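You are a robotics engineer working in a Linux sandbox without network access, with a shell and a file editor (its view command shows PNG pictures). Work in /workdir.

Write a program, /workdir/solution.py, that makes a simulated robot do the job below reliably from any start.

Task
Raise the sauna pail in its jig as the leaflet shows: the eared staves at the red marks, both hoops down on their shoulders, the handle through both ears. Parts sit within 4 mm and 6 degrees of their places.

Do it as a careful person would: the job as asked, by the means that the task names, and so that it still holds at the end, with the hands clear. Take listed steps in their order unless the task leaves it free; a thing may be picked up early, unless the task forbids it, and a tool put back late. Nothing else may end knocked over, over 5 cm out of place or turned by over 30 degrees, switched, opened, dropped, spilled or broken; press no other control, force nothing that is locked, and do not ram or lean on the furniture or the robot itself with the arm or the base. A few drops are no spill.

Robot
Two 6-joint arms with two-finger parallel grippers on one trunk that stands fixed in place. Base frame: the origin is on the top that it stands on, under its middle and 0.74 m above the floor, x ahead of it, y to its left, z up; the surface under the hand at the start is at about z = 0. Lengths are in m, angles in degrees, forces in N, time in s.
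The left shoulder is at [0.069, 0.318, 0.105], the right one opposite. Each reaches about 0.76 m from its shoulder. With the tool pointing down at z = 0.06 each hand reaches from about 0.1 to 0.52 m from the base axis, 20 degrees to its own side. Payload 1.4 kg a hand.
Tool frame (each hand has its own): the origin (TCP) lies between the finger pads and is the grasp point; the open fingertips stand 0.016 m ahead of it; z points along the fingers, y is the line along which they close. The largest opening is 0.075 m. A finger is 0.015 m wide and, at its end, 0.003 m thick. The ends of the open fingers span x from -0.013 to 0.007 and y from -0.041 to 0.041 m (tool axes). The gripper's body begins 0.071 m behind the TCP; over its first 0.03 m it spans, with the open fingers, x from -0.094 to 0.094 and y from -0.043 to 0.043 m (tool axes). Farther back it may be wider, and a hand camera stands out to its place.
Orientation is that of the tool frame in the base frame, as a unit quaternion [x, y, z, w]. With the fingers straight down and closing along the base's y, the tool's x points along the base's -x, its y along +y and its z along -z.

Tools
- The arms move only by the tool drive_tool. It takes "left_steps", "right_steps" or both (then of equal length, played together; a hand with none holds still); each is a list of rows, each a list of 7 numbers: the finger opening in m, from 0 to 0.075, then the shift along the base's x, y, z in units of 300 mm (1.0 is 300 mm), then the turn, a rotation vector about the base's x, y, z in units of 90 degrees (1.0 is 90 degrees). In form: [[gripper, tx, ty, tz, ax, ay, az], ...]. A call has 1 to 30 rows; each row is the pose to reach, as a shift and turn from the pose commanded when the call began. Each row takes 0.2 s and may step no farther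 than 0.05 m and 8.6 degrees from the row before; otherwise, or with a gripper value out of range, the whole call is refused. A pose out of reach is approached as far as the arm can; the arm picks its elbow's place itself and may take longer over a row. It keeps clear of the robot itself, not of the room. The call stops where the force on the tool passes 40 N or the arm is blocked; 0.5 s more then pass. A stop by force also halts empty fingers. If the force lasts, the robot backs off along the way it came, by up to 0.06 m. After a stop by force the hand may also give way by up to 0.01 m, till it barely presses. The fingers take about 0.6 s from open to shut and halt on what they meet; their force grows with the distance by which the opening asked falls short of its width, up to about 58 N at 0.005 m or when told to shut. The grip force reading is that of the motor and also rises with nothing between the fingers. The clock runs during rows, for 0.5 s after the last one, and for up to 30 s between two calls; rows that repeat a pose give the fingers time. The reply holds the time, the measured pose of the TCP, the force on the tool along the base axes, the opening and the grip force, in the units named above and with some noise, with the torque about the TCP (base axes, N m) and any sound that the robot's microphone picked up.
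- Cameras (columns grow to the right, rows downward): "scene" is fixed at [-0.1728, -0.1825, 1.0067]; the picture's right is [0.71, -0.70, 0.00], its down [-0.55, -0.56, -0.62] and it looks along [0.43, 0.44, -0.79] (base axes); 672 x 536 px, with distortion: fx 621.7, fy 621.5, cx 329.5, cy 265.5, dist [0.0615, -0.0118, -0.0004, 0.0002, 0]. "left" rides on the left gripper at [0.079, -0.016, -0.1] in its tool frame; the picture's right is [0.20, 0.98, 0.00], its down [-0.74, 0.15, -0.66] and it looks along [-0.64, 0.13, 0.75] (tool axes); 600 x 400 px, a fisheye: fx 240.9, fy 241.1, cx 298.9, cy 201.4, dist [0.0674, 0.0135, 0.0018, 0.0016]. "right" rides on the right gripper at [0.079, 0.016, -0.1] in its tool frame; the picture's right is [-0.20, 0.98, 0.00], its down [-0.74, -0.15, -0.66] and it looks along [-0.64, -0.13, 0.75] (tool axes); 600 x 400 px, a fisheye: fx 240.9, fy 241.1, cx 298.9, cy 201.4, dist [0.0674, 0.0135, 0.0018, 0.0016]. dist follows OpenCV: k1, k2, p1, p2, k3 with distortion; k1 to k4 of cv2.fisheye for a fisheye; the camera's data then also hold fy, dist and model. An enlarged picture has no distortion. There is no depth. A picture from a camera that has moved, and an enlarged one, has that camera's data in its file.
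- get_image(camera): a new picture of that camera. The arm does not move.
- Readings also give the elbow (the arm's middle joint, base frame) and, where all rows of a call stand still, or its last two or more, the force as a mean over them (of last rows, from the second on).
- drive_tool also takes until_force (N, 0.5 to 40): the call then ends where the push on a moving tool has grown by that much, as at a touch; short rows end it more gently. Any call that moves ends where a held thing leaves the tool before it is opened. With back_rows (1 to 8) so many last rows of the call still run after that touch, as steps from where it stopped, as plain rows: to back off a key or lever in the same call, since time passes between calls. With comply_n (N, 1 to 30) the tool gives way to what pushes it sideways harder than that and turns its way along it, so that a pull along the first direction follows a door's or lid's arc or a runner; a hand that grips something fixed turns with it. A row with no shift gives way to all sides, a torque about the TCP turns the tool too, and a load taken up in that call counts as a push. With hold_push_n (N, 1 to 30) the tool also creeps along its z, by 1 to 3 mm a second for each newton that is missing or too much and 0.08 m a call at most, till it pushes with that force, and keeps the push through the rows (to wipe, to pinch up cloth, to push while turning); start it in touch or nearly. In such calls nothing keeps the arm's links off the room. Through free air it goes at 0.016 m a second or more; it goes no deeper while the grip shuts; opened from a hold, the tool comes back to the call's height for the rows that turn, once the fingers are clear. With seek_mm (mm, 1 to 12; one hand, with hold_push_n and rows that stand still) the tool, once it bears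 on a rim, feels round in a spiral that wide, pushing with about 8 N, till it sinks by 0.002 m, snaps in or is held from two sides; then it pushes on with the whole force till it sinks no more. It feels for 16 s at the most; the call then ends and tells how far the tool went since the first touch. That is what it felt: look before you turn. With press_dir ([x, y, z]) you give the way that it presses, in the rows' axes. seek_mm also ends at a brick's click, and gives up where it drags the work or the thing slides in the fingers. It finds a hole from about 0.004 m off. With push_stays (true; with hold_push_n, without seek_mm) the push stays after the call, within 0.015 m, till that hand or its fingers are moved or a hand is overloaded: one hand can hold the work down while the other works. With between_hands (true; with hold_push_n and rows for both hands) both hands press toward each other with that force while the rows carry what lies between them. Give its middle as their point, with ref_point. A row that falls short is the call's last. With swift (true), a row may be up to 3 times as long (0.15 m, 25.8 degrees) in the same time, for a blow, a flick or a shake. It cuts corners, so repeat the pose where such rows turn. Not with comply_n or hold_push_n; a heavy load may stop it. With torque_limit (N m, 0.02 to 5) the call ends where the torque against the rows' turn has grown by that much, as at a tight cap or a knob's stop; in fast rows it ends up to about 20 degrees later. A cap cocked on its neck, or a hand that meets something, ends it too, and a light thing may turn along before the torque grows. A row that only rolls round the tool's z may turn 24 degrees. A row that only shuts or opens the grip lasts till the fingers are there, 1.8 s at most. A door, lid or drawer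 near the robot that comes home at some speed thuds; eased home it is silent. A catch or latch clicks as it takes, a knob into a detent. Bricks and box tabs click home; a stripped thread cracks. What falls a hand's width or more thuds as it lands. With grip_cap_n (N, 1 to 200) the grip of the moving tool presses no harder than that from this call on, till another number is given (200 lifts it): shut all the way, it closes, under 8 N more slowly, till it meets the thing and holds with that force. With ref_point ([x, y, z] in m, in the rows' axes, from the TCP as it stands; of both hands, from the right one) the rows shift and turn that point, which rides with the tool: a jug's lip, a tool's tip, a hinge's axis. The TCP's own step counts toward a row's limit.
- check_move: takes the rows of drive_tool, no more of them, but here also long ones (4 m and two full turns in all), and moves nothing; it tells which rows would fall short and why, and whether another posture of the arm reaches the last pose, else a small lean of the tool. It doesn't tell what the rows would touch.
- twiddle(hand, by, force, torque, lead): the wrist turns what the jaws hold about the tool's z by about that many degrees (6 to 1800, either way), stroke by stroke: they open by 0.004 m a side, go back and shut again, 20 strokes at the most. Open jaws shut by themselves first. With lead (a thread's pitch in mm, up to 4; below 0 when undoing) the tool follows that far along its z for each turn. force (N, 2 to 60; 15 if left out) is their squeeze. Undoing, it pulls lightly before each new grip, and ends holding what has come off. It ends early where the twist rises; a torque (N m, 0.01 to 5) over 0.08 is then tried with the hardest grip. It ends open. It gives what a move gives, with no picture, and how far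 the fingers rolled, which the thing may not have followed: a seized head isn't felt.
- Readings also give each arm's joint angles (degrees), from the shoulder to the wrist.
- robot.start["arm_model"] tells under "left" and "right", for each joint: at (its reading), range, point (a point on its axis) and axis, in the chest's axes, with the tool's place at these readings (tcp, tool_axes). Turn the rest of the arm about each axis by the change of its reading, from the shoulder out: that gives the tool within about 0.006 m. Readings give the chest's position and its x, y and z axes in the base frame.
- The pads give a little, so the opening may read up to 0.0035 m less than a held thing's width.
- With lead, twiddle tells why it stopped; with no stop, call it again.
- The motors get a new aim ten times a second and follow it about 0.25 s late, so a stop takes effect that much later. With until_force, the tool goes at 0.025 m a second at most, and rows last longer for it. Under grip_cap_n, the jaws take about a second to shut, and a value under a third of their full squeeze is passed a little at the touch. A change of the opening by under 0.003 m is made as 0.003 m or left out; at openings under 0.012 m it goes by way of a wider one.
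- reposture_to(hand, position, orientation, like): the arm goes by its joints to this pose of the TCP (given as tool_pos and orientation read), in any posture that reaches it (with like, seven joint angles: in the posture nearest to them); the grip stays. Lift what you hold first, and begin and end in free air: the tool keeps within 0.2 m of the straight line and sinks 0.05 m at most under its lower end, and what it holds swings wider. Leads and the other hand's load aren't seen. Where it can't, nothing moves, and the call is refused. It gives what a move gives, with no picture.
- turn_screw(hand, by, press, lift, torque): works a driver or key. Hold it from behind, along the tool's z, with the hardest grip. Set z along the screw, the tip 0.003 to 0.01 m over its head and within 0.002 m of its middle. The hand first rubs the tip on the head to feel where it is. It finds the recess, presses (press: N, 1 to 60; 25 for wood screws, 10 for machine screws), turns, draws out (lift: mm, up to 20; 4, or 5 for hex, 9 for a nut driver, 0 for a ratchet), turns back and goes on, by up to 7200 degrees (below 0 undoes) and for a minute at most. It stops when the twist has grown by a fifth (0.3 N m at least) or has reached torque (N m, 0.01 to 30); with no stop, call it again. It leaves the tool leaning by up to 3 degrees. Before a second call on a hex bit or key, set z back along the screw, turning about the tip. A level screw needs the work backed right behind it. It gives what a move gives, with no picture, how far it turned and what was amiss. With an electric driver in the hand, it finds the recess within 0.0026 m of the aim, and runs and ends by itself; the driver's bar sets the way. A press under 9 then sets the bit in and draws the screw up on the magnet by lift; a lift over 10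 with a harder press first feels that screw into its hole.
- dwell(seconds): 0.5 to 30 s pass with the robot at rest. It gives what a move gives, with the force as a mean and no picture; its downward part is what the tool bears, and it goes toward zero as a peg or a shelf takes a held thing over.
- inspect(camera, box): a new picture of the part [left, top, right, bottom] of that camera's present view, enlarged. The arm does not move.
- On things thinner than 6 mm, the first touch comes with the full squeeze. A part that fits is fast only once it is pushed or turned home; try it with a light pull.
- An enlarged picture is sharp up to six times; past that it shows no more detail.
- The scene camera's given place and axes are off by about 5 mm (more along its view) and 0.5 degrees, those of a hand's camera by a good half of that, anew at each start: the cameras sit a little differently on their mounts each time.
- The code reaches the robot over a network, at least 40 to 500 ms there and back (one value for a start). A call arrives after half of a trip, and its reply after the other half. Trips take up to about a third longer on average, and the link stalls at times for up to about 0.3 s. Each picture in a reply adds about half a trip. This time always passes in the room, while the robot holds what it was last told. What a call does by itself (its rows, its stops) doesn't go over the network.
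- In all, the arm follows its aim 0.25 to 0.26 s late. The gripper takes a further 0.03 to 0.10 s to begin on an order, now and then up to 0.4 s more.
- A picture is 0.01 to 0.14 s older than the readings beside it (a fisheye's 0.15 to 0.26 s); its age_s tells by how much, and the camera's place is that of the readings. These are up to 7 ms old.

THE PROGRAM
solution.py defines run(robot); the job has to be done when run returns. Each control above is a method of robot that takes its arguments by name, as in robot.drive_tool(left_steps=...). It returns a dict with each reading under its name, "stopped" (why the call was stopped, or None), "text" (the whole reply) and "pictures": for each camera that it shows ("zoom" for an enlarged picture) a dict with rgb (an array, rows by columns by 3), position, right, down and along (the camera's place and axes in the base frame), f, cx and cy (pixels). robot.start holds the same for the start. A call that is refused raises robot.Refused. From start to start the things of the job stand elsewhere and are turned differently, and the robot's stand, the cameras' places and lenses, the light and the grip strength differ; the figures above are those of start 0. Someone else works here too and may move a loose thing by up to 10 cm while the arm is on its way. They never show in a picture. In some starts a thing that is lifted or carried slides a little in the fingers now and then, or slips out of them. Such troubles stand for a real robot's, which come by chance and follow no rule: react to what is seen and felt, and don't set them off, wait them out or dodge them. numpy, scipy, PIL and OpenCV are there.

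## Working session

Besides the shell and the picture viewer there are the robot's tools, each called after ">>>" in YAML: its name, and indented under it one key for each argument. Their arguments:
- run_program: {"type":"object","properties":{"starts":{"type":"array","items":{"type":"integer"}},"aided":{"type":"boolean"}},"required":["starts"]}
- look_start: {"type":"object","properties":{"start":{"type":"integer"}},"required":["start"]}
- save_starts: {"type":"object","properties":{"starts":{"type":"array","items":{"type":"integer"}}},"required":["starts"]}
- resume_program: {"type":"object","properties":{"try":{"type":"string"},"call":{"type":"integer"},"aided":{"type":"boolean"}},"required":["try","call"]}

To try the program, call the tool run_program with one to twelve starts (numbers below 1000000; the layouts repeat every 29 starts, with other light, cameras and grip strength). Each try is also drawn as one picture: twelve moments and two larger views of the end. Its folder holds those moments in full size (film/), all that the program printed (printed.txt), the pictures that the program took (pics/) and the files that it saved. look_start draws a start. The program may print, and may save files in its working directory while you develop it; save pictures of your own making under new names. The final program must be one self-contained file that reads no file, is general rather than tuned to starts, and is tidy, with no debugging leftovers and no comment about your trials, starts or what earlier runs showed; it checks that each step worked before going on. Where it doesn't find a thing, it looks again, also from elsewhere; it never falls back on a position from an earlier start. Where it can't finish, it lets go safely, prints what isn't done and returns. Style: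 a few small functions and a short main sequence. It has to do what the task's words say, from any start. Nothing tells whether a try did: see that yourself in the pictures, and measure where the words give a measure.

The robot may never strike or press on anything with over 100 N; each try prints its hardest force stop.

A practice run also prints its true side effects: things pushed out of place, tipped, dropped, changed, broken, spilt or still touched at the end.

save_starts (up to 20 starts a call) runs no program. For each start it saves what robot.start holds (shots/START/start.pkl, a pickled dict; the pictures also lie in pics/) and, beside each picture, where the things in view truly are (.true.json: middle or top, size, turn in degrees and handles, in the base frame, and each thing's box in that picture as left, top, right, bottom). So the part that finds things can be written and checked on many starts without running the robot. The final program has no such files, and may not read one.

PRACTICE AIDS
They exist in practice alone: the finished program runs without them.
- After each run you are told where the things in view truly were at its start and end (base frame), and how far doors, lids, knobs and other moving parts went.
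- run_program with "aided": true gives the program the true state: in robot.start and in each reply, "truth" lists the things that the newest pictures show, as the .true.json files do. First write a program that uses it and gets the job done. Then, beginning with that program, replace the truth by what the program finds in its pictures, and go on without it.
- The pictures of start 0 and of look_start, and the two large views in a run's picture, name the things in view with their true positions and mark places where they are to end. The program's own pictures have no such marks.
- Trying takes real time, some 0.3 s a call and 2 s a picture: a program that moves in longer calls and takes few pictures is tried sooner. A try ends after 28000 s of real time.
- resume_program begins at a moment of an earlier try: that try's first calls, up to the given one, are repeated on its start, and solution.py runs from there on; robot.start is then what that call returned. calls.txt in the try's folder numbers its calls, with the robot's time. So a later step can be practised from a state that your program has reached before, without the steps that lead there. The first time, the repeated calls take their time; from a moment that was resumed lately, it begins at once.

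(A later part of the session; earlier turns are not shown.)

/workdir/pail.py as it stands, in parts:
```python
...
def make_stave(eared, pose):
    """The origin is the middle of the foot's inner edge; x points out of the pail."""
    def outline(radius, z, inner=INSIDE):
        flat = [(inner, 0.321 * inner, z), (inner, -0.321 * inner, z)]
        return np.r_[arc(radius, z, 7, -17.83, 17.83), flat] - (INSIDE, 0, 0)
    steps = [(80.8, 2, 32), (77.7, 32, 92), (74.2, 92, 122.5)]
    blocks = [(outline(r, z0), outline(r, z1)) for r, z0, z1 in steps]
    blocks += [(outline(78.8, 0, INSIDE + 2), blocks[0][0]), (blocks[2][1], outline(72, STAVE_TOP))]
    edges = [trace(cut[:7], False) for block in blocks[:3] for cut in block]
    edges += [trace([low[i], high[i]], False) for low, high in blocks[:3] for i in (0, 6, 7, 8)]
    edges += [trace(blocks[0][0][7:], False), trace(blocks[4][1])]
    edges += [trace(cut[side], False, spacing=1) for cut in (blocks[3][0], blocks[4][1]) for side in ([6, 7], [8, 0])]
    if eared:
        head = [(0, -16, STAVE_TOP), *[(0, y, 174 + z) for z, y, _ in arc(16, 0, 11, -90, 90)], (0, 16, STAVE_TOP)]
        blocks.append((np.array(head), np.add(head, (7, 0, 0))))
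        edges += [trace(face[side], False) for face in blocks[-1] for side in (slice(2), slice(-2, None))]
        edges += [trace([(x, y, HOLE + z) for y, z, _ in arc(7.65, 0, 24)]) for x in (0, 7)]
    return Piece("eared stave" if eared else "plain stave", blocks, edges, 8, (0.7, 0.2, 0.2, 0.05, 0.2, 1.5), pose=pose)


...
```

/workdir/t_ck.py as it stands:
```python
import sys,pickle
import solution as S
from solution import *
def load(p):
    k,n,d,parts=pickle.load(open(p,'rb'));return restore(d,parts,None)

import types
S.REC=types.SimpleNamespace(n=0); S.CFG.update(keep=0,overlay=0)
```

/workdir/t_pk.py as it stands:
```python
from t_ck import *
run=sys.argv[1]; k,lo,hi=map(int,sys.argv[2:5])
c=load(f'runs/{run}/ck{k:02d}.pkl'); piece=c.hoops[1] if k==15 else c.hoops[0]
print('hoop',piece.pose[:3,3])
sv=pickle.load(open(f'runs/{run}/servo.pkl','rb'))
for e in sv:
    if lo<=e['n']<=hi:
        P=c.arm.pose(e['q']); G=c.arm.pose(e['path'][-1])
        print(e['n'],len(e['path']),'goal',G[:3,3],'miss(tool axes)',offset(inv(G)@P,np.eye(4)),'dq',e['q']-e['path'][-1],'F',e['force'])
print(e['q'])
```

```bash
cd /workdir; awk '/^== 4 /,/^== 5 /' runs/037_start61/log.txt | grep -v "\] jig" | cut -c1-110 | sed 's/eared stave/ES/; s/^ *//' | head -20; python3 t_pk.py 037_start61 2 18 50 | cut -c1-190; python3 t_pk.py 037_start61 4 290 301 | cut -c1-190; awk '/^== 1 /,/^== 3 /' runs/037_start56/log.txt | cut -c1-120 | sed -n '28,50p'
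```

```text
== 4 the stave at 270 degrees: call 288, 900s
route 49 rows 3.6s
[292] ES 0.32 n150 [-0.2   0.06  0.1  -0.01 -0.12  3.78]
[292] ES 0.46 n145 [ 0.99  0.03  0.02 -0.   -0.29  4.11]
settle 2.13 in 2
settle 0.63 in 0
[301] ES 0.64 n197 [-0.68 -0.2  -0.34  0.02  0.24 -7.92]
[301] ES 0.72 n198 [-0.04 -0.14 -0.24  0.02  0.06 -0.27]
near False [-0.38 -0.22  1.36 -5.36  0.04 -6.31] 6 6
TROUBLE at call 301: the fingers are not round the ES
route 6 rows 0.1s
[312] ES 0.69 n150 [-0.17 -0.08 -0.19  0.01  0.01  0.08]
[312] ES 0.69 n150 [ 0.   -0.04 -0.12  0.01  0.    0.  ]
settle 2.14 in 0
settle 0.71 in 0
[319] ES 0.64 n177 [-0.07 -0.03 -0.01 -0.    0.03  0.01]
[319] ES 0.66 n177 [-0.01 -0.03  0.   -0.    0.01  0.01]
near True [-0.09  0.53  0.04  0.03  0.05  0.04] 6 6
width 6.2
[324] ES 0.49 n175 [-0.34 -0.09  0.24  0.45 -0.06 -0.34]
hoop [-54.85 330.94  -0.74]
18 25 goal [135.92 349.59  82.27] miss(tool axes) [-0.84 -1.86  2.13  0.01  0.46  0.26] dq [ 0.31  1.21 -2.02  1.23  0.25 -0.04] F [-3.9 -3.6 -0.5]
20 1 goal [134.51 348.91  81.79] miss(tool axes) [ 0.26  1.68  0.79  0.04  0.11 -0.11] dq [-0.19  0.41 -0.6   0.33 -0.11 -0.07] F [4.4 4.2 1.5]
21 1 goal [133.83 350.27  76.08] miss(tool axes) [ 0.51  0.2   0.31 -0.02  0.18 -0.09] dq [-0.02  0.17 -0.25  0.25  0.05  0.06] F [4.2 4.7 0.2]
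22 1 goal [133.93 350.13  71.18] miss(tool axes) [ 0.34 -0.44 -0.6   0.04  0.06  0.03] dq [ 0.03 -0.14  0.15  0.06 -0.01 -0.01] F [3.7 4.7 1.4]
23 1 goal [134.03 349.98  66.28] miss(tool axes) [-1.    0.39 -1.4  -0.21 -0.25 -0.  ] dq [ 0.01 -0.3   0.23 -0.23  0.16  0.05] F [4.1 4.3 0.9]
24 1 goal [134.13 349.84  61.38] miss(tool axes) [ 0.79  0.14  2.6  -0.01 -0.16  0.03] dq [-0.01 -0.05  0.74 -0.85 -0.03 -0.02] F [-1.6 -0.9  0.1]
25 1 goal [134.24 349.68  56.5 ] miss(tool axes) [-1.06  0.33 -1.4  -0.01 -0.15  0.12] dq [-0.03 -0.09 -0.19  0.14 -0.03 -0.13] F [3.1 4.2 0.8]
26 1 goal [134.33 349.55  51.59] miss(tool axes) [-0.4   0.62  0.04 -0.04 -0.06  0.1 ] dq [-0.04  0.07 -0.14  0.    0.   -0.13] F [-1.2 -1.9  0. ]
27 1 goal [134.43 349.41  46.69] miss(tool axes) [-4.5   0.94 -4.42 -0.13 -0.44 -0.16] dq [-0.06  0.03 -1.29  0.8  -0.    0.17] F [1.7 2.  0.3]
28 1 goal [135.13 351.02  56.29] miss(tool axes) [ 0.87  0.02  2.6   0.03 -0.08  0.05] dq [ 0.    0.06  0.52 -0.66 -0.05 -0.04] F [-3.2 -4.2 -1.7]
29 1 goal [134.93 350.93  59.82] miss(tool axes) [-1.84  0.54 -1.24 -0.09 -0.27  0.04] dq [-0.02 -0.01 -0.35  0.07  0.02 -0.02] F [-2.4 -2.6 -1.3]
30 1 goal [134.72 350.85  63.36] miss(tool axes) [-0.97  0.17 -0.35  0.02 -0.07 -0.01] dq [-0.01  0.17 -0.46  0.22 -0.04  0.01] F [-4.  -4.4 -1.1]
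31 1 goal [134.53 350.76  66.87] miss(tool axes) [ 2.37  0.06  1.58 -0.05  0.35 -0.08] dq [-0.01 -0.    0.48 -0.14  0.13  0.03] F [ 1.4  0.  -1.1]
32 1 goal [134.33 350.67  70.4 ] miss(tool axes) [ 3.14 -0.58  1.34  0.15  0.55  0.01] dq [ 0.   -0.    0.46  0.12 -0.02 -0.08] F [-3.  -3.5 -1.4]
33 1 goal [134.13 350.58  73.92] miss(tool axes) [ 1.17 -0.24  0.37 -0.01  0.16 -0.09] dq [ 0.01 -0.12  0.37 -0.1   0.05  0.08] F [-3.1 -4.1 -1.7]
34 1 goal [133.93 350.5   77.45] miss(tool axes) [-1.81  0.18 -1.69 -0.14 -0.41  0.03] dq [ 0.02 -0.3   0.13 -0.27  0.06  0.04] F [-2.9 -4.4 -1.5]
35 1 goal [133.74 350.41  80.98] miss(tool axes) [-2.47  0.56 -2.41  0.1  -0.29  0.17] dq [-0.08  0.18 -1.01  0.57 -0.21 -0.2 ] F [-4.  -4.4 -1.4]
38 1 goal [134.66 349.19  81.89] miss(tool axes) [-0.04  1.57  0.85 -0.01 -0.08  0.01] dq [-0.16  0.17 -0.13 -0.1  -0.08 -0.15] F [3.  4.4 2.2]
40 1 goal [134.23 350.59  76.3 ] miss(tool axes) [0.38 0.02 0.97 0.09 0.12 0.05] dq [-0.01  0.24 -0.24  0.14 -0.06 -0.08] F [3.4 4.1 0.5]
41 1 goal [134.27 350.41  71.42] miss(tool axes) [ 2.19  0.61  2.06 -0.14  0.33 -0.03] dq [-0.02  0.09  0.39 -0.18  0.2  -0.02] F [4.1 4.1 0.2]
42 1 goal [134.3  350.23  66.54] miss(tool axes) [ 0.21 -1.09  0.31 -0.03 -0.04  0.05] dq [ 0.13 -0.19  0.45 -0.31  0.08  0.07] F [3.5 3.8 0.3]
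43 1 goal [134.34 350.05  61.66] miss(tool axes) [-0.38 -0.18  0.75 -0.03 -0.08  0.06] dq [ 0.05  0.08 -0.02 -0.16  0.03 -0.01] F [1.1 1.4 2. ]
44 1 goal [134.38 349.88  56.78] miss(tool axes) [-1.27 -0.39 -0.96  0.06 -0.11 -0.  ] dq [ 0.03  0.05 -0.39  0.24 -0.07  0.04] F [4.2 4.5 0.6]
45 1 goal [134.42 349.7   51.9 ] miss(tool axes) [-1.05  0.54 -0.59 -0.19 -0.07  0.06] dq [ 0.02  0.09 -0.37  0.17  0.19 -0.03] F [3.  3.1 0.4]
46 1 goal [134.45 349.52  47.02] miss(tool axes) [ 2.85 -0.45  0.59  0.04  0.53 -0.08] dq [ 0.01 -0.02  0.31  0.24  0.08  0.02] F [1.9 3.2 0.2]
47 1 goal [134.49 349.34  42.14] miss(tool axes) [ 4.58 -0.58  3.54  0.12  0.54 -0.09] dq [-0.    0.04  0.98 -0.45  0.    0.02] F [ 0.2 -0.4 -0.1]
48 1 goal [134.53 349.17  37.26] miss(tool axes) [ 1.4  -0.04  1.05  0.01  0.09 -0.03] dq [-0.01 -0.08  0.47 -0.31  0.    0.  ] F [3.  3.6 0.3]
49 1 goal [134.4  349.24  37.26] miss(tool axes) [ 1.1  -0.07  1.03  0.03  0.11  0.05] dq [ 0.    0.02  0.26 -0.16 -0.   -0.07] F [ 0.4  0.1 -1.3]
50 1 goal [134.42 349.23  37.26] miss(tool axes) [ 1.06 -0.02  1.1  -0.03  0.09 -0.08] dq [ 0.    0.02  0.28 -0.21  0.05  0.07] F [-1.6 -1.7 -0.8]
[ -1.29 -41.73 103.1   79.7  101.32  -5.36]
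hoop [-54.85 330.94  -0.74]
291 49 goal [ 137.61 -178.01  176.19] miss(tool axes) [ 0.71 -3.09  2.13  0.72 -0.1  -0.77] dq [ 0.12  0.09  0.36  0.43 -0.19  0.25] F [ 0.4 -0.4  1.4]
293 1 goal [ 138.42 -178.85  176.65] miss(tool axes) [-0.39  4.23  1.86 -0.5  -0.42  0.92] dq [ 0.    0.17  0.23 -1.27 -0.23 -0.32] F [ 3.2 -0.5  0.5]
294 1 goal [ 138.93 -178.49  175.97] miss(tool axes) [-0.52  1.17 -1.62 -0.23 -0.14 -0.09] dq [-0.19  0.07 -0.38  0.12 -0.09  0.08] F [-1.8  1.1 -1.5]
295 1 goal [ 139.79 -177.72  173.04] miss(tool axes) [-1.33  4.09 -0.16 -0.68 -0.25  0.62] dq [-0.03  0.11 -0.24 -0.86 -0.    0.02] F [3.8 1.2 1.8]
296 1 goal [ 139.6  -177.89  168.62] miss(tool axes) [ 1.56  2.24  1.59 -0.14 -0.05  0.52] dq [-0.07  0.2   0.27 -0.62 -0.01 -0.46] F [ 2.7 -0.1  1.2]
297 1 goal [ 139.4  -178.05  164.2 ] miss(tool axes) [ 0.91  1.4   1.42 -0.37 -0.17  0.31] dq [-0.01 -0.21  0.76 -1.1  -0.03  0.05] F [2.1 0.9 0.4]
298 1 goal [ 139.2  -178.21  159.77] miss(tool axes) [ 0.13 -0.08 -0.14 -0.01  0.04 -0.03] dq [-0.01 -0.01  0.    0.03  0.04  0.  ] F [0.2 0.4 1.5]
299 1 goal [ 139.   -178.38  155.35] miss(tool axes) [-0.42  0.56 -0.36 -0.09 -0.06  0.05] dq [-0.03  0.02 -0.13 -0.02 -0.03  0.02] F [3.3 0.2 0.5]
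300 1 goal [ 138.8  -178.54  150.93] miss(tool axes) [-0.09  0.43  0.33 -0.14 -0.05  0.14] dq [ 0.03 -0.08  0.18 -0.33  0.01  0.03] F [3.7 0.5 1. ]
[ -1.29 -41.73 103.1   79.7  101.32  -5.36]
   [16] jig 0.00 n11 [0. 0. 0. 0. 0. 0.]
   [16] jig 0.00 n11 [0. 0. 0. 0. 0. 0.]
   [16] bottom 0.79 n182 [ 0.99  1.44 -1.02 -0.05 -0.01 -1.24]
   [16] bottom 0.43 n155 [-9.61 -0.92  0.94 -0.06  0.06 -0.14]
   [16] bottom 0.36 n154 [  0.25 -17.34  -0.14   0.07  -0.07  -3.64]
   [16] broad hoop 0.72 n383 [-0.85 -1.42 -1.42 -0.2  -0.06 -0.  ]
   [16] broad hoop 0.31 n386 [ 3.93 16.6   0.39 -0.04 -0.05  0.  ]
   [16] broad hoop 0.23 n365 [-3.34  3.74 -0.43  0.07  0.07 -0.  ]
== 2 the bottom: call 16, 91s
   route 27 rows 0.1s
   [19] bottom 0.82 n105 [-2.38  1.54 -0.85 -0.   -0.14  0.2 ]
   [19] bottom 0.81 n105 [ 0.02 -0.01 -0.07  0.04 -0.07 -0.09]
   settle 2.74 in 1
   settle 0.18 in 4
   [34] bottom 0.71 n150 [ 0.62 -0.23  0.55  0.02 -0.3  -0.09]
   [34] bottom 0.72 n150 [ 0.03  0.01 -0.   -0.   -0.05  0.01]
   near True [ 0.52  0.3   0.14 -0.09  0.31 -0.1 ] 6 6
   width 20.7
   [38] bottom 0.68 n149 [-0.5   0.13 -0.07  0.17 -0.04  0.36]
   [38] bottom 0.70 n149 [-0.58  0.06 -0.05  0.09 -0.02  0.31]
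   [38] bottom 0.70 n149 [-4.33  0.   -4.68  0.1  -0.04  0.32]
   [38] bottom 0.69 n149 [-8.11 -0.07 -9.34  0.09 -0.04  0.31]
   route 62 rows 2.4s
```

```bash
cd /workdir; ls; wc -l src/*.py; cat build.sh; cat src/a_geo.py src/b_models.py
```

```text
AB.pkl
__pycache__
ana1.py
ana2.py
ana3.py
b_all.py
b_jig.py
b_parts.py
b_stave.py
ba0.pkl
ba0.py
ba1.pkl
ba1.py
ba2.py
build.sh
bundle.py
cams.pkl
cfg.json
dev.py
fing.py
fing2.py
geo0.py
gs.pkl
held.pkl
kin.py
mont.py
old
ov.sh
pail.py
pics
runs
scenecams.pkl
shots
snap.pkl
solution.py
src
start0
t1.py
t2.py
t_b1.py
t_ck.py
t_cl.py
t_cover.py
t_d1.py
t_d2.py
t_d3.py
t_dr.py
t_e1.py
t_e2.py
t_e3.py
t_e4.py
t_e5.py
t_e6.py
t_e7.py
t_end.py
t_g4.py
t_gam.py
t_grasp.py
t_grasp2.py
t_grasp3.py
t_gs.py
t_h1.py
t_h2.py
t_h3.py
t_h4.py
t_h5.py
t_hand.py
t_hd.py
t_hg.py
t_hoop.py
t_hp.py
t_lead.py
t_lead2.py
t_lead3.py
t_leaf.py
t_leaf2.py
t_leaf3.py
t_lim.py
t_m2.py
t_m3.py
t_m4.py
t_m5.py
t_mock.py
t_off.py
t_pic.py
t_pin.py
t_pk.py
t_pk2.py
t_press.py
t_q.py
t_rod.py
t_rod2.py
t_rod3.py
t_rod4.py
t_scene.py
t_scene2.py
t_seat.py
t_seat2.py
t_servo.py
t_show.py
t_sl.py
t_snap.py
t_st.py
t_sv.py
t_sv2.py
t_sv3.py
t_v.py
v
vis0.py
x_drop.py
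x_metro.py
x_pinch.py
x_snap.py
  143 src/a_geo.py
  102 src/b_models.py
  144 src/c_vision.py
  220 src/d_arm.py
  152 src/e_cell.py
  109 src/f_find.py
  352 src/g_job.py
  120 src/z_dev.py
 1342 total
#!/bin/sh
cd /workdir; cat src/[a-y]_*.py > pail.py; cat pail.py src/z_dev.py > solution.py
[ -n "$1" ] && echo "$1" > cfg.json; python3 -m py_compile solution.py
"""Raise the sauna pail in its jig with the left arm.

Lengths are in mm and angles in degrees. Poses are 4x4 matrices in the jig's frame: the origin
lies under the jig's middle and the red marks lie on the y axis. Models of the parts are fitted
to the edges in the hand camera's pictures; the same fits keep the arm's own errors calibrated.
"""
import contextlib
import functools
import itertools

import cv2
import numpy as np
from numpy.linalg import inv, norm
from scipy.ndimage import gaussian_filter1d
from scipy.spatial import ConvexHull
from scipy.spatial.transform import Rotation

RNG = np.random.default_rng(0)


class Trouble(Exception):
    """A step that could not be done."""


def require(condition, complaint):
    if not condition:
        raise Trouble(complaint)


# ---------------------------------------------------------------- poses

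def frame(x=0, y=0, z=0, rx=0, ry=0, rz=0):
    """The pose with this position and rotation vector."""
    pose = np.eye(4)
    pose[:3, :3] = cv2.Rodrigues(np.radians([rx, ry, rz]))[0]
    pose[:3, 3] = x, y, z
    return pose


def offset(a, b):
    """The shift and the rotation vector that lead from pose b to pose a."""
    turn = cv2.Rodrigues(a[:3, :3] @ b[:3, :3].T)[0].ravel()
    return np.r_[a[:3, 3] - b[:3, 3], np.degrees(turn)]


def moved(pose, step):
    """The pose after a shift and a turn about its own origin, both in the outer axes."""
    result = frame(0, 0, 0, *step[3:]) @ pose
    result[:3, 3] = pose[:3, 3] + step[:3]
    return result


def near(pose, goal, distance, angle):
    miss = offset(pose, goal)
    return norm(miss[:3]) < distance and norm(miss[3:]) < angle


def raised(pose, height):
    return frame(z=height) @ pose


def apply(pose, points):
    return points @ pose[:3, :3].T + pose[:3, 3]


def unit(vectors):
    return vectors / (norm(vectors, axis=-1, keepdims=True) + 1e-12)


# ---------------------------------------------------------------- shapes

def trace(points, closed=True, radius=0, spacing=4):
    """Samples along a polyline, as rows of position, direction and radius (for a rod's outline)."""
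    points = np.array(points, float)
    ends = np.roll(points, -1, axis=0) if closed else points[1:]
    rows = []
    for a, b in zip(points, ends):
        count = int(norm(b - a) / spacing) + 1
        rows += [[*(a + (b - a) * (i + 0.5) / count), *unit(b - a), radius] for i in range(count)]
    return np.array(rows)


def arc(radius, z, count=120, start=0, end=360):
    angles = np.radians(np.linspace(start, end, count, endpoint=end - start < 360))
    return np.c_[radius * np.cos(angles), radius * np.sin(angles), np.full(count, z)]


def circle(radius, z):
    return trace(arc(radius, z, max(24, int(radius * 1.6))))


def decagon(apothem, z):
    return arc(apothem / np.cos(np.radians(18)), z, 10)


def rectangle(x0, x1, y0, y1, z):
    return np.array([(x0, y0, z), (x1, y0, z), (x1, y1, z), (x0, y1, z)], float)


def box(x0, x1, y0, y1, z0, z1):
    return rectangle(x0, x1, y0, y1, z0), rectangle(x0, x1, y0, y1, z1)


def ring(inner, outer, z0, z1):
    """A ring as a list of convex blocks."""
    return [[np.r_[arc(inner + 0.4, z, 2, a, a + 15), arc(outer, z, 2, a + 15, a)] for z in (z0, z1)]
            for a in range(0, 360, 15)]


class Part:
    """A rigid thing: convex blocks (each a lower and an upper outline) and the edges that show."""

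    def __init__(self, name, blocks, edges=(), pose=np.eye(4)):
        self.name, self.pose = name, pose
        self.edges = np.vstack([np.zeros((0, 7)), *edges])
        hulls = [np.unique(ConvexHull(np.vstack(b)).equations.round(4), axis=0) for b in blocks]
        self.planes = np.array([np.resize(h, (max(map(len, hulls)), 4)) for h in hulls])
        lines = [line for block in blocks for line in (*block, *zip(*block))]
        wire = np.vstack([np.r_[trace(line, len(line) > 2)[:, :3], line] for line in lines])
        self.wire = wire[np.unique((wire / 2.5).round(), axis=0, return_index=True)[1]]
        self.middle, self.half = (wire.max(0) + wire.min(0)) / 2, np.ptp(wire, axis=0) / 2

    def distance(self, points, limit):
        """The least distance of these points (in the part's frame) from the part, up to a limit."""
        points = points[(abs(points - self.middle) < self.half + limit).all(1)]
        return (self.planes[..., :3] @ points.T + self.planes[..., 3:]).max(1).min(initial=limit)

    def hides(self, eye, points):
        """Which of the points (in the part's frame) the part hides from the eye."""
        height = self.planes[..., :3] @ eye[:, None] + self.planes[..., 3:] + 0.3
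        slope = self.planes[..., :3] @ (points - eye).T + 1e-9
        entry = np.where(slope < 0, -height / slope, 0).max(1)
        leave = np.where(slope > 0, -height / slope, 1).min(1)
        return ((entry > 0) & (entry < np.minimum(leave, 1))).any(0)


def gap(a, pose_a, b, pose_b, limit):
    """The clearance between two parts, up to a limit."""
    a_in_b = inv(pose_b) @ pose_a
    if (abs(apply(a_in_b, a.middle) - b.middle) > b.half + abs(a_in_b[:3, :3]) @ a.half + limit).any():
        return limit
    return min(b.distance(apply(a_in_b, a.wire), limit), a.distance(apply(inv(a_in_b), b.wire), limit))


# ---------------------------------------------------------------- the kit and the hand

FLOOR, PLATFORM, RIM = 12, 22, 28          # the jig's groove floor, middle and ring
INSIDE, STAVE_TOP, HOLE = 66, 125, 168.5   # a stave's inner face, top and ear hole
ON_TABLE = (5, 5, 1, 0.3, 0.3, 4)          # the spread of a first guess at a level thing's pose
CRADLE = (140, -415, 27)                   # where the cradle holds the handle's near end
SLOTS = [(x, y) for y in (170, -170) for x in (-74, -22, 30, 82, 134)]
MOUNT = frame(79, -16.4, -100.8)
MOUNT[:3, :3] = [[0.2037, -0.7380, -0.6433], [0.9790, 0.1535, 0.1339], [0, -0.6571, 0.7538]]


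class Piece(Part):
    """A part of the pail, with its width in the fingers, how loosely it lies and how it may be turned."""

    def __init__(self, name, blocks, edges, width, spread, turns=(), pose=np.eye(4)):
        super().__init__(name, blocks, edges, pose)
        self.width, self.spread, self.turns = width, spread, turns


def make_jig():
    """The jig with its two racks and the handle's cradle."""
    blocks = [box(-99.9, 99.9, -99.9, 99.9, 0, FLOOR - 0.6), (decagon(65.6, 0), decagon(65.6, PLATFORM)),
              *ring(82.5, 96, 0, RIM), box(125, 155, -384, -266, 0, 19)]
    edges = [trace(blocks[0][1]), trace(blocks[1][1]), circle(96, RIM), circle(83.55, RIM)]
    edges += [trace(rectangle(-16, 16, 84.5 * s, 94.65 * s, RIM)) for s in (1, -1)]
    for y in (170, -170):
        blocks.append(box(-98, 158, y - 35, y + 35, 0, RIM))
        edges.append(trace(blocks[-1][1]))
    edges += [trace(rectangle(x - 8.3, x + 8.3, y - 26.3, y + 26.3, RIM)) for x, y in SLOTS]
    return Part("jig", blocks, edges)


def make_leaflet():
    face = [(0, -210, 0), (0, 210, 0), (140, 210, 270), (140, -210, 270)]
    tent = rectangle(0, 200, -210, 210, 0), rectangle(140, 144, -210, 210, 270)
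    return Part("leaflet", [tent], [trace(face)])


def in_rack(slot):
    return frame(SLOTS[slot][0] + 7.4, SLOTS[slot][1], 6.2, rz=180)


def make_stave(eared, pose):
    """The origin is the middle of the foot's inner edge; x points out of the pail."""
    def outline(radius, z, inner=INSIDE):
        flat = [(inner, 0.321 * inner, z), (inner, -0.321 * inner, z)]
        return np.r_[arc(radius, z, 7, -17.83, 17.83), flat] - (INSIDE, 0, 0)
    steps = [(80.8, 2, 32), (77.7, 32, 92), (74.2, 92, 122.5)]
    blocks = [(outline(r, z0), outline(r, z1)) for r, z0, z1 in steps]
    blocks += [(outline(78.8, 0, INSIDE + 2), blocks[0][0]), (blocks[2][1], outline(72, STAVE_TOP))]
    edges = [trace(cut[:7], False) for block in blocks[:3] for cut in block]
    edges += [trace([low[i], high[i]], False) for low, high in blocks[:3] for i in (0, 6, 7, 8)]
    edges += [trace(blocks[0][0][7:], False), trace(blocks[4][1])]
    edges += [trace(cut[side], False, spacing=1) for cut in (blocks[3][0], blocks[4][1]) for side in ([6, 7], [8, 0])]
    if eared:
        head = [(0, -16, STAVE_TOP), *[(0, y, 174 + z) for z, y, _ in arc(16, 0, 11, -90, 90)], (0, 16, STAVE_TOP)]
        blocks.append((np.array(head), np.add(head, (7, 0, 0))))
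        edges += [trace(face[side], False) for face in blocks[-1] for side in (slice(2), slice(-2, None))]
        edges += [trace([(x, y, HOLE + z) for y, z, _ in arc(7.65, 0, 24)]) for x in (0, 7)]
    return Piece("eared stave" if eared else "plain stave", blocks, edges, 8, (0.7, 0.2, 0.2, 0.05, 0.2, 1.5), pose=pose)


def make_bottom():
    blocks = [(decagon(65.6, 0), decagon(65.6, 11.5)), (arc(11.2, 11.5, 12), arc(11.2, 48.5, 12))]
    edges = [trace(blocks[0][0]), trace(blocks[0][1])]
    edges += [trace([(0, 0, 13), (0, 0, 46)], False, r, spacing=2) for r in (10.7, -10.7)]
    return Piece("bottom", blocks, edges, 22, ON_TABLE, range(0, 36, 6))


def make_hoop(name, inner, height):
    edges = [circle(r, z) for r in (inner, inner + 1.8) for z in (0, height)]
    hoop = Piece(name, ring(inner, inner + 1.8, 0, height), edges, 2, (5, 5, 1, 0.3, 0.3, 0.01), [0])
    hoop.inner, hoop.height = inner, height
    return hoop


def make_handle():
    """The origin is the middle of the near end; the rod runs along y."""
    cuts = [arc(radius, y, 16)[:, [0, 2, 1]] for y, radius in ((0, 5.1), (2, 7), (178, 7), (180, 5.1))]
    edges = [trace([(0, 2, 0), (0, 178, 0)], False, r, spacing=2) for r in (7, -7)]
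    edges += [trace(cut, spacing=1.5) for cut in cuts]
    return Piece("handle", list(zip(cuts, cuts[1:])), edges, 14, (3, 3, 1, 0.3, 0.01, 2), range(-15, 16, 3))


@functools.cache
def make_hand(opening):
    """The gripper and its camera in the tool's frame."""
    profile = [(16, -8, 5, 3), (1, -21, 5, 5.2), (-14, -33, 5, 8.6), (-26, -50, 5, 13.4),
               (-40, -94, 6, 19.5), (-65, -96, 8, 22)]
    blocks = [box(-96, 8, -43, 43, -101, -65), box(-80, -8, -36, 36, -200, -101),
              box(66, 106, -36, 4, -124, -81), box(-15, 70, -26, -6, -135, -108)]
    edges = []
    for side in (1, -1):
        y = opening / 2
        cuts = [rectangle(x0, x1, side * y, side * (y + thick), z) for z, x0, x1, thick in profile]
        blocks += zip(cuts, cuts[1:])
        outer = [(4.45, 4.59, 13), (4.51, 6.56, 2), (4.46, 8.79, -10), (4.84, 14.63, -25), (4.94, 21.95, -43)]
        inner = [(-13.58, 1.62, 12), (-21.49, 1.62, 3), (-27.32, 1.62, -6), (-33.44, 1.62, -15)]
        edges += [trace(np.add(line, (0, y, 0)) * (1, side, 1), False) for line in (outer, inner)]
    return Part("hand", blocks, edges)
```

```bash
cd /workdir; cat src/c_vision.py src/d_arm.py
```

```text
# ---------------------------------------------------------------- pictures

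class View:
    """A picture and its lens. Points and edges are given in the camera's frame.

    Whoever takes the picture sets world and tool: the jig's and the left tool's pose in that frame.
    """

    def __init__(self, picture):
        self.fisheye = picture.get("model") == "fisheye"
        self.bend = picture.get("dist", [0])[:4 if self.fisheye else 2]
        self.focal = np.array([picture["f"], picture.get("fy", picture["f"])])
        self.centre = np.array([picture["cx"], picture["cy"]])
        self.stated = frame(*np.multiply(picture["position"], 1000))
        self.stated[:3, :3] = np.transpose([picture[k] for k in ("right", "down", "along")])
        self.world = self.tool = inv(self.stated)
        self.image = cv2.GaussianBlur(picture["rgb"].astype(np.float32) + 25, (0, 0), 0.7)

    def project(self, points):
        flat = points[..., :2] / np.maximum(points[..., 2:], 1)
        radius = norm(flat, axis=-1, keepdims=True) + 1e-9
        angle = np.arctan(radius) if self.fisheye else np.minimum(radius, 1.2)
        stretch = np.polyval([*self.bend[::-1], 1], angle ** 2)
        return flat / radius * angle * stretch * self.focal + self.centre

    def inside(self, pixels):
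        framed = ((pixels > 4) & (pixels < np.subtract(self.image.shape[1::-1], 5))).all(-1)
        return framed & (norm(pixels - self.centre, axis=-1) < (285 if self.fisheye else np.inf))

    def outline(self, edges, pose):
        """The points, pixels and pixel normals of a part's edge samples."""
        points, along = apply(pose, edges[:, :3]), edges[:, 3:6] @ pose[:3, :3].T
        points = points + edges[:, 6:] * unit(np.cross(along, points))
        pixels = self.project(points)
        return points, pixels, unit(self.project(points + 0.1 * along) - pixels)[:, ::-1] * (1, -1)

    def contrast(self, pixels, normals, reach):
        """The colour contrast across each edge sample, in half-pixel steps to either side."""
        steps = np.arange(-reach - 1, reach + 1.1, 0.5)[:, None, None]
        beside = np.array([-1.5, 0, 1.5])[:, None] * (normals[:, ::-1] * (1, -1))[:, None, None]
        grid = pixels[:, None, None] + steps * normals[:, None, None] + beside
        grid = grid.reshape(len(pixels), -1, 2).astype(np.float32)
        colour = cv2.remap(self.image, grid, None, cv2.INTER_LINEAR, borderMode=cv2.BORDER_REPLICATE)
        colour = colour.reshape(len(pixels), -1, 3, 3).mean(2)
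        return norm((colour[:, 2:] - colour[:, :-2]) / colour.mean(1, keepdims=True), axis=2)

    def visible(self, edges, pose, scenery):
        """The edge samples that none of the scenery (pairs of part and pose) hides."""
        points, pixels, _ = self.outline(edges, pose)
        shown = self.inside(pixels) & (points[:, 2] > 10)
        for part, place in scenery:
            back = inv(place)
            shown[shown] = ~part.hides(back[:3, 3], apply(back, points[shown]))
        return edges[shown]


def best_shift(contrast, slopes):
    """The change of parameters, of unit spread, that lays the edges on most contrast."""
    _, sizes, axes = np.linalg.svd(slopes, full_matrices=False)
    axes = axes[:6]
    slopes = slopes @ axes.T
    mean, cov = np.zeros(len(axes)), np.eye(len(axes))
    for _ in range(6):
        tries = RNG.multivariate_normal(mean, cov, 1500)
        blur = np.median(np.sqrt(np.sum(slopes @ cov * slopes, axis=1)))
        soft = gaussian_filter1d(np.minimum(contrast, 0.2), max(1, blur / 2), axis=1)
        index = np.clip(2 * tries @ slopes.T + soft.shape[1] / 2, 0, soft.shape[1] - 1).astype(int)
        score = soft[np.arange(len(soft)), index].mean(1) - 0.0003 * np.sum(tries ** 2, axis=1)
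        best = tries[np.argsort(-score)[:40]]
        mean, cov = best.mean(0), 1.3 * np.cov(best.T)
    return mean @ axes


def nearest_edges(contrast, reach):
    """How far off the nearest clear edge lies from each sample, and whether there is one."""
    steps = np.arange(-reach, reach + 0.1, 0.5)
    before, here, after = contrast[:, :-2], contrast[:, 1:-1], contrast[:, 2:]
    peaks = (here > after) & (here >= before) & (here > 0.03)
    score = peaks * np.minimum(here, 0.15) * np.exp(-(steps / reach) ** 2)
    between = 0.25 * (before - after) / np.minimum(before - 2 * here + after, -1e-9)
    return (steps + between)[np.arange(len(score)), score.argmax(1)], peaks.any(1)


def fit(view, part, place, cov, scenery, fewest=15):
    """Fit parameters, of prior covariance cov, on which the part's pose place(parameters) depends.

    Returns the parameters, their covariance and the share of the part's edges that were found.
    """
    root = np.linalg.cholesky(cov)
    eye = np.eye(len(cov))
    guess = np.zeros(len(cov))
    for scale, reach in [(1, 0), (0.5, 0), (0.25, 0), (0, 3), (0, 2), (0, 2)]:
        pose = place(root @ guess)
        edges = view.visible(part.edges, pose, scenery(pose))
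        if len(edges) < fewest:
            return root @ guess, cov, 0
        edges = RNG.permutation(edges)[:400 if scale else 1000]
        _, pixels, normals = view.outline(edges, pose)
        shifted = [view.outline(edges, place(root @ (guess + 0.01 * e)))[1] for e in eye]
        slopes = 100 * np.sum((shifted - pixels) * normals, axis=2).T
        spread = scale * np.median(norm(slopes, axis=1))
        if spread > 1:
            contrast = view.contrast(pixels, normals, min(60, int(3 * spread) + 3))
            guess += scale * best_shift(contrast, scale * slopes)
        elif reach:
            misses, found = nearest_edges(view.contrast(pixels, normals, reach), reach)
            step = 0 * guess
            for _ in range(6):
                weights = found / (1 + (4 * (misses - slopes @ step) / reach) ** 2) * 16 / np.sqrt(len(edges))
                information = eye + slopes.T * weights @ slopes
                step = np.linalg.solve(information, slopes.T * weights @ misses - guess)
            guess += step
    share = np.mean(found & (abs(misses - slopes @ step) < 0.7))
    return root @ guess, root @ inv(information) @ root.T, share


def scan(view, part, spots, attitudes, count=3):
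    """The likeliest poses of a part that lies at one of the spots in one of the attitudes."""
    across, down = (cv2.Sobel(np.log(view.image), cv2.CV_32F, *d) / 8 for d in ((1, 0), (0, 1)))
    angles = np.arange(12) * np.pi / 12
    maps = np.array([norm(across * np.cos(a) + down * np.sin(a), axis=2) for a in angles])
    maps = np.clip(maps - 2 * np.roll(maps, 6, axis=0), 0, 0.08)
    maps = np.array([cv2.GaussianBlur(cv2.dilate(m, np.ones((3, 3))), (0, 0), 1) for m in maps])
    spots = spots[view.inside(view.project(apply(view.world, spots)))]
    spots, which = np.tile(spots, (len(attitudes), 1)), np.repeat(range(len(attitudes)), len(spots))
    scores = np.zeros(len(spots))
    for i, edge in enumerate(RNG.permutation(part.edges)[:150]):
        if i % 15 == 14:
            keep = np.argsort(-scores)[:max(2000, len(scores) // 3)]
            spots, which, scores = spots[keep], which[keep], scores[keep]
        edges = np.array([[*apply(pose, edge[:3]), *pose[:3, :3] @ edge[3:6], edge[6]] for pose in attitudes])[which]
        edges[:, :3] += spots
        _, pixels, normals = view.outline(edges, view.world)
        seen = view.inside(pixels)
        column, row = pixels[seen].round().astype(int).T
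        scores[seen] += maps[np.round(np.arctan2(*normals[seen].T[::-1]) * 12 / np.pi).astype(int) % 12, row, column]
    poses = []
    while scores.any() and len(poses) < count:
        best = scores.argmax()
        poses.append(frame(*spots[best]) @ attitudes[which[best]])
        scores[norm(spots - spots[best], axis=1) < 30] = 0
    return poses


# ---------------------------------------------------------------- the arm

JOINTS = [0, 1, 3, 4, 5, 6]
BACKLASH = np.array([0.15, 0.03, 0, 0.05, 0.07, 0.05])
FRICTION = np.array([0.4, 0.85, 0.8, 0.6, 0.7, 0.5])      # how far an aim leads a moving joint
LOAD = np.array([0, 3, 0, 0, 0, 0])                       # how that grows per metre of the hand's lever
LEAD_RANGE = (-1.2, -2.2, -1.8, -3.2, -1.6, -1.3), (1, 2.2, 1.4, 1.4, 1.5, 1.4)
SAG = np.array([0, 0.5, 0, 4, 12, 4])                     # degrees per metre of the hand's lever
STRIDE = np.array([7, 8, 7, 5, 5, 3])                     # about the mm that a degree moves the hand
ROW = np.array([300, 300, 300, 90, 90, 90])


class Arm:
    """The left arm: its kinematics, its errors and a servo that works against joint friction.

    The errors are those of the base's pose, the joints' zeros, their sag and the camera's mount.
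    """

    def __init__(self, robot, base):
        start, model = robot.start, robot.start["arm_model"]["left"]
        self.robot, self.base = robot, base
        self.zero, self.limits = np.array(model["at"])[JOINTS], np.array(model["range"])[JOINTS].T
        self.limits[0, 2] = 25                            # the elbow is never stretched out
        self.pivots = 1000 * (np.array(model["point"])[JOINTS] + start["chest position"])
        self.axes = unit(np.array(model["axis"])[JOINTS])
        self.tool = frame(*1000 * np.add(model["tcp"], start["chest position"]))
        self.tool[:3, :3] = np.linalg.multi_dot(np.linalg.svd(np.transpose(model["tool_axes"]))[::2])
        self.error = np.zeros(24)
        self.cov = np.diag(np.square([15, 15, 6, 1, 1, 1, 1, 1, 1, 1.2, 2, 2,
                                      0.01, 1, 1, 3, 4, 4, 2.3, 2.3, 2.3, 0.25, 0.25, 0.25]))
        self.lead = np.array([-FRICTION, FRICTION])
        self.aim, self.opening = self.tool, 75
        self.motor, self.slack = self.zero, np.zeros(6)
        self.read(start)

    def chain(self, q):
        """The tool's pose and the joints' axes and pivots in the base frame, by the drawing."""
        pose, axes, pivots = np.eye(4), [], []
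        for axis, pivot, angle in zip(self.axes, self.pivots, q - self.zero):
            axes.append(pose[:3, :3] @ axis)
            pivots.append(apply(pose, pivot))
            step = frame(0, 0, 0, *axis * angle)
            step[:3, 3] = pivot - step[:3, :3] @ pivot
            pose = pose @ step
        return pose @ self.tool, axes, np.array(pivots)

    def nominal(self, q):
        """The tool's pose in the base frame by the drawing, and its Jacobian."""
        pose, axes, pivots = self.chain(q)
        return pose, np.c_[np.radians(np.cross(axes, pose[:3, 3] - pivots)), axes].T

    def spine(self, q):
        """Points along the middle of the arm, from above the shoulder to the wrist."""
        pivots = apply(frame(*self.error[:6]) @ self.base, self.chain(q)[2])
        return np.linspace(pivots[1:-1], pivots[2:], 9).transpose(1, 0, 2).reshape(-1, 3)[5:]

    def levers(self, q):
        """The lever, in metres, with which the hand's weight pulls on each joint."""
        pose, slopes = self.nominal(q)
        return -(np.degrees(slopes[2]) + np.cross(slopes[3:].T, pose[:3, :3] @ (-35, 0, -90))[:, 2]) / 1000

    def pose(self, q=None, change=0):
        """The tool's true pose, now or at the joint angles q, with the errors changed by so much."""
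        q, error = self.q if q is None else q, self.error + change
        bent = q + error[6:12] + (SAG + error[12:18]) * self.levers(q)
        return frame(*error[:6]) @ self.base @ self.nominal(bent)[0]

    def mount(self, change=0):
        return MOUNT @ frame(*(self.error + change)[18:])

    def slopes(self, q):
        return np.kron(np.eye(2), self.base[:3, :3]) @ self.nominal(q)[1]

    def solve(self, goal, q=None):
        """The joint angles for a pose of the tool, or None where it is out of reach."""
        if q is None:
            local = inv(self.base) @ goal
            bearing = np.degrees(np.arctan2(*(local[:3, 3] - self.pivots[0])[1::-1]))
            roll = np.degrees(np.arctan2(-local[0, 1], local[1, 1])) - bearing
            q = np.array([-bearing, 20, 80, 70, 90, (roll + 180) % 360 - 180])
        for _ in range(25):
            miss = offset(goal, self.pose(q))
            if norm(miss) < 0.02:
                return q if self.leeway(q) > 1 else None
            step = np.linalg.solve(self.slopes(q), miss)
            q = q + step * min(1, 20 / abs(step).max())
        return None

    def leeway(self, q):
        return min((q - self.limits[0]).min(), (self.limits[1] - q).min())

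    def read(self, reply):
        """Take in the readings; the tool's position refines the rounded joint angles."""
        motor = np.array(reply["left_joint angles"])[JOINTS]
        pose, slopes = self.nominal(motor)
        miss, slopes = 1000 * np.array(reply["left_tool_pos"]) - pose[:3, 3], slopes[:3]
        motor += slopes.T @ np.linalg.solve(slopes @ slopes.T + 8 * np.eye(3), miss)
        self.slack = np.clip(self.slack + (self.motor - motor) / 0.15, -1, 1)
        self.motor, self.q = motor, motor + BACKLASH * self.slack
        self.width, self.force = 1000 * reply["left_opening"], np.array(reply["left_contact_force"])

    def drive(self, aims, **options):
        """Command these joint angles one after the other, as rows of poses."""
        poses = [self.aim]
        for aim in aims:
            last, step = poses[-1], offset(self.nominal(aim)[0], poses[-1])
            count = int(max(norm(step[:3]) / 45, norm(step[3:]) / 8)) + 1
            poses += [moved(last, step * (i + 1) / count) for i in range(count)]
        for first in range(1, len(poses), 30):
            rows = [[self.opening / 1000, *(offset(p, self.aim) / ROW).tolist()] for p in poses[first:first + 30]]
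            reply = self.robot.drive_tool(left_steps=rows, **options)
            self.aim = poses[first + len(rows) - 1]
            self.read(reply)
            if reply["stopped"]:
                self.aim = self.nominal(self.motor)[0]
                return require(abs(self.motor - aims[-1]).max() < 5, "the arm was stopped: " + reply["stopped"])

    def follow(self, path, learn=True):
        """Drive through joint angles; each aim leads its joint by what friction takes."""
        ways = np.clip(np.diff([self.q, *path], axis=0) / 0.03, -1, 1)
        friction = (self.lead[1] - self.lead[0]) / 2 + LOAD * (self.levers(path[-1]) - 0.25)
        aims = np.clip(path + self.lead.mean(0) + ways * friction, *self.limits + [[0.3], [-0.3]])
        self.drive([*aims, aims[-1]])
        driven = np.flatnonzero(abs(ways[-1]) == 1)
        if len(path) > 1:
            self.slack[driven] = -ways[-1, driven]
            self.q = self.motor + BACKLASH * self.slack
        if learn:
            self.lead[(ways[-1, driven] > 0).astype(int), driven] += np.clip((path[-1] - self.q)[driven], -0.5, 0.5) / 2
            self.lead = np.clip(self.lead, *LEAD_RANGE)

    def rest(self, opening=None):
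        """Stand with no pull on the joints, and set the fingers' opening."""
        self.opening = self.opening if opening is None else opening
        self.drive([self.motor + self.lead.mean(0)] * (1 if opening is None else 5))

    def line(self, goal, stride=6, learn=True):
        """Move the tool along a straight line."""
        start, path = self.pose(), [self.q]
        step = offset(goal, start)
        count = int(norm(step * (1, 1, 1, 3, 3, 3)) / stride) + 1
        for i in range(count):
            path.append(self.solve(moved(start, step * (i + 1) / count), path[-1]))
            require(path[-1] is not None, "a pose is out of reach")
        self.follow(np.array(path[1:]), learn)

    def glide(self, goal, point=np.eye(4), stride=3):
        """Take a frame that rides on the tool to the goal in short steps, each from where it has got to."""
        start = self.pose() @ point
        step = offset(goal, start)
        count = int(norm(step[:3]) / stride) + 1
        for i in range(count):
            target = moved(start, step * (i + 1) / count)
            self.line(target @ inv(point), np.inf)
            require(offset(target, self.pose() @ point)[:3] @ unit(step[:3]) < 5, "the way is blocked")

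    @contextlib.contextmanager
    def way_back(self):
        """If what follows fails, take the tool back to where it stands now."""
        start = self.pose()
        try:
            yield
        except Trouble:
            self.glide(start, stride=4)
            raise

    def settle(self, goal, point=np.eye(4), weights=(1, 1, 1, 1.5, 1.5, 1.5), tolerance=0.7):
        """Bring a frame that rides on the tool to the goal, moving as few joints as will do."""
        def miss(q):
            return weights * offset(inv(goal) @ self.pose(q) @ point, np.eye(4))

        misses = []
        for attempt in range(14):
            now = miss(self.q)
            misses.append(norm(now))
            if misses[-1] < tolerance * max(1, attempt / 4):
                break
            require(attempt < 4 or min(misses[-3:]) < 6, "the way is blocked")
            slopes = np.transpose([100 * (miss(self.q + 0.01 * e) - now) for e in np.eye(6)])
            options = []
            for used in list(itertools.product((0, 1), repeat=6))[1:]:
                step = -np.linalg.lstsq(slopes * used, now, rcond=None)[0]
                options.append((np.sum((now + slopes @ step) ** 2) + np.sum((0.06 * slopes * used) ** 2), step))
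            step = min(options, key=lambda option: option[0])[1]
            self.follow(np.array([np.clip(self.q + step, *(self.limits + [[1], [-1]]))]))
        return norm(miss(self.q))


def route(start, goal, free):
    """Joint angles from start to goal along which free(q) holds (RRT-connect, then shortcuts)."""
    def steps(a, b):
        return np.linspace(a, b, int(norm((b - a) * STRIDE) / 8) + 2)[1:]

    def grow(tree, target):
        nearest = np.argmin([norm((branch[-1] - target) * STRIDE) for branch in tree])
        way = list(itertools.takewhile(free, steps(tree[nearest][-1], target)))
        tree += [tree[nearest] + [q] for q in way[:0:-5][::-1]]
        return tree[nearest] + [target] if way and np.allclose(way[-1], target) else None

    trees, low, high = ([[start]], [[goal]]), np.minimum(start, goal), np.maximum(start, goal)
    for attempt in range(1500):
        side = attempt % 2
        if attempt:
            spread = np.array([10, 15, 20, 25, 15, 15]) * min(2, 0.5 + attempt / 60)
            grow(trees[side], RNG.uniform(low - spread, high + spread))
        joined = grow(trees[1 - side], trees[side][-1][-1])
        if joined:
            path = trees[side][-1] + joined[-2::-1]
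            path = path[::-1] if side else path
            break
    else:
        raise Trouble("no free way was found")
    path = np.vstack([start, *[steps(a, b) for a, b in zip(path, path[1:])]])
    for _ in range(25 if attempt else 0):
        i, j = sorted(RNG.choice(len(path), 2, replace=False))
        if all(map(free, RNG.permutation(steps(path[i], path[j])))):
            path = np.vstack([path[:i + 1], steps(path[i], path[j]), path[j + 1:]])
    return path[:0:-2][::-1]
```

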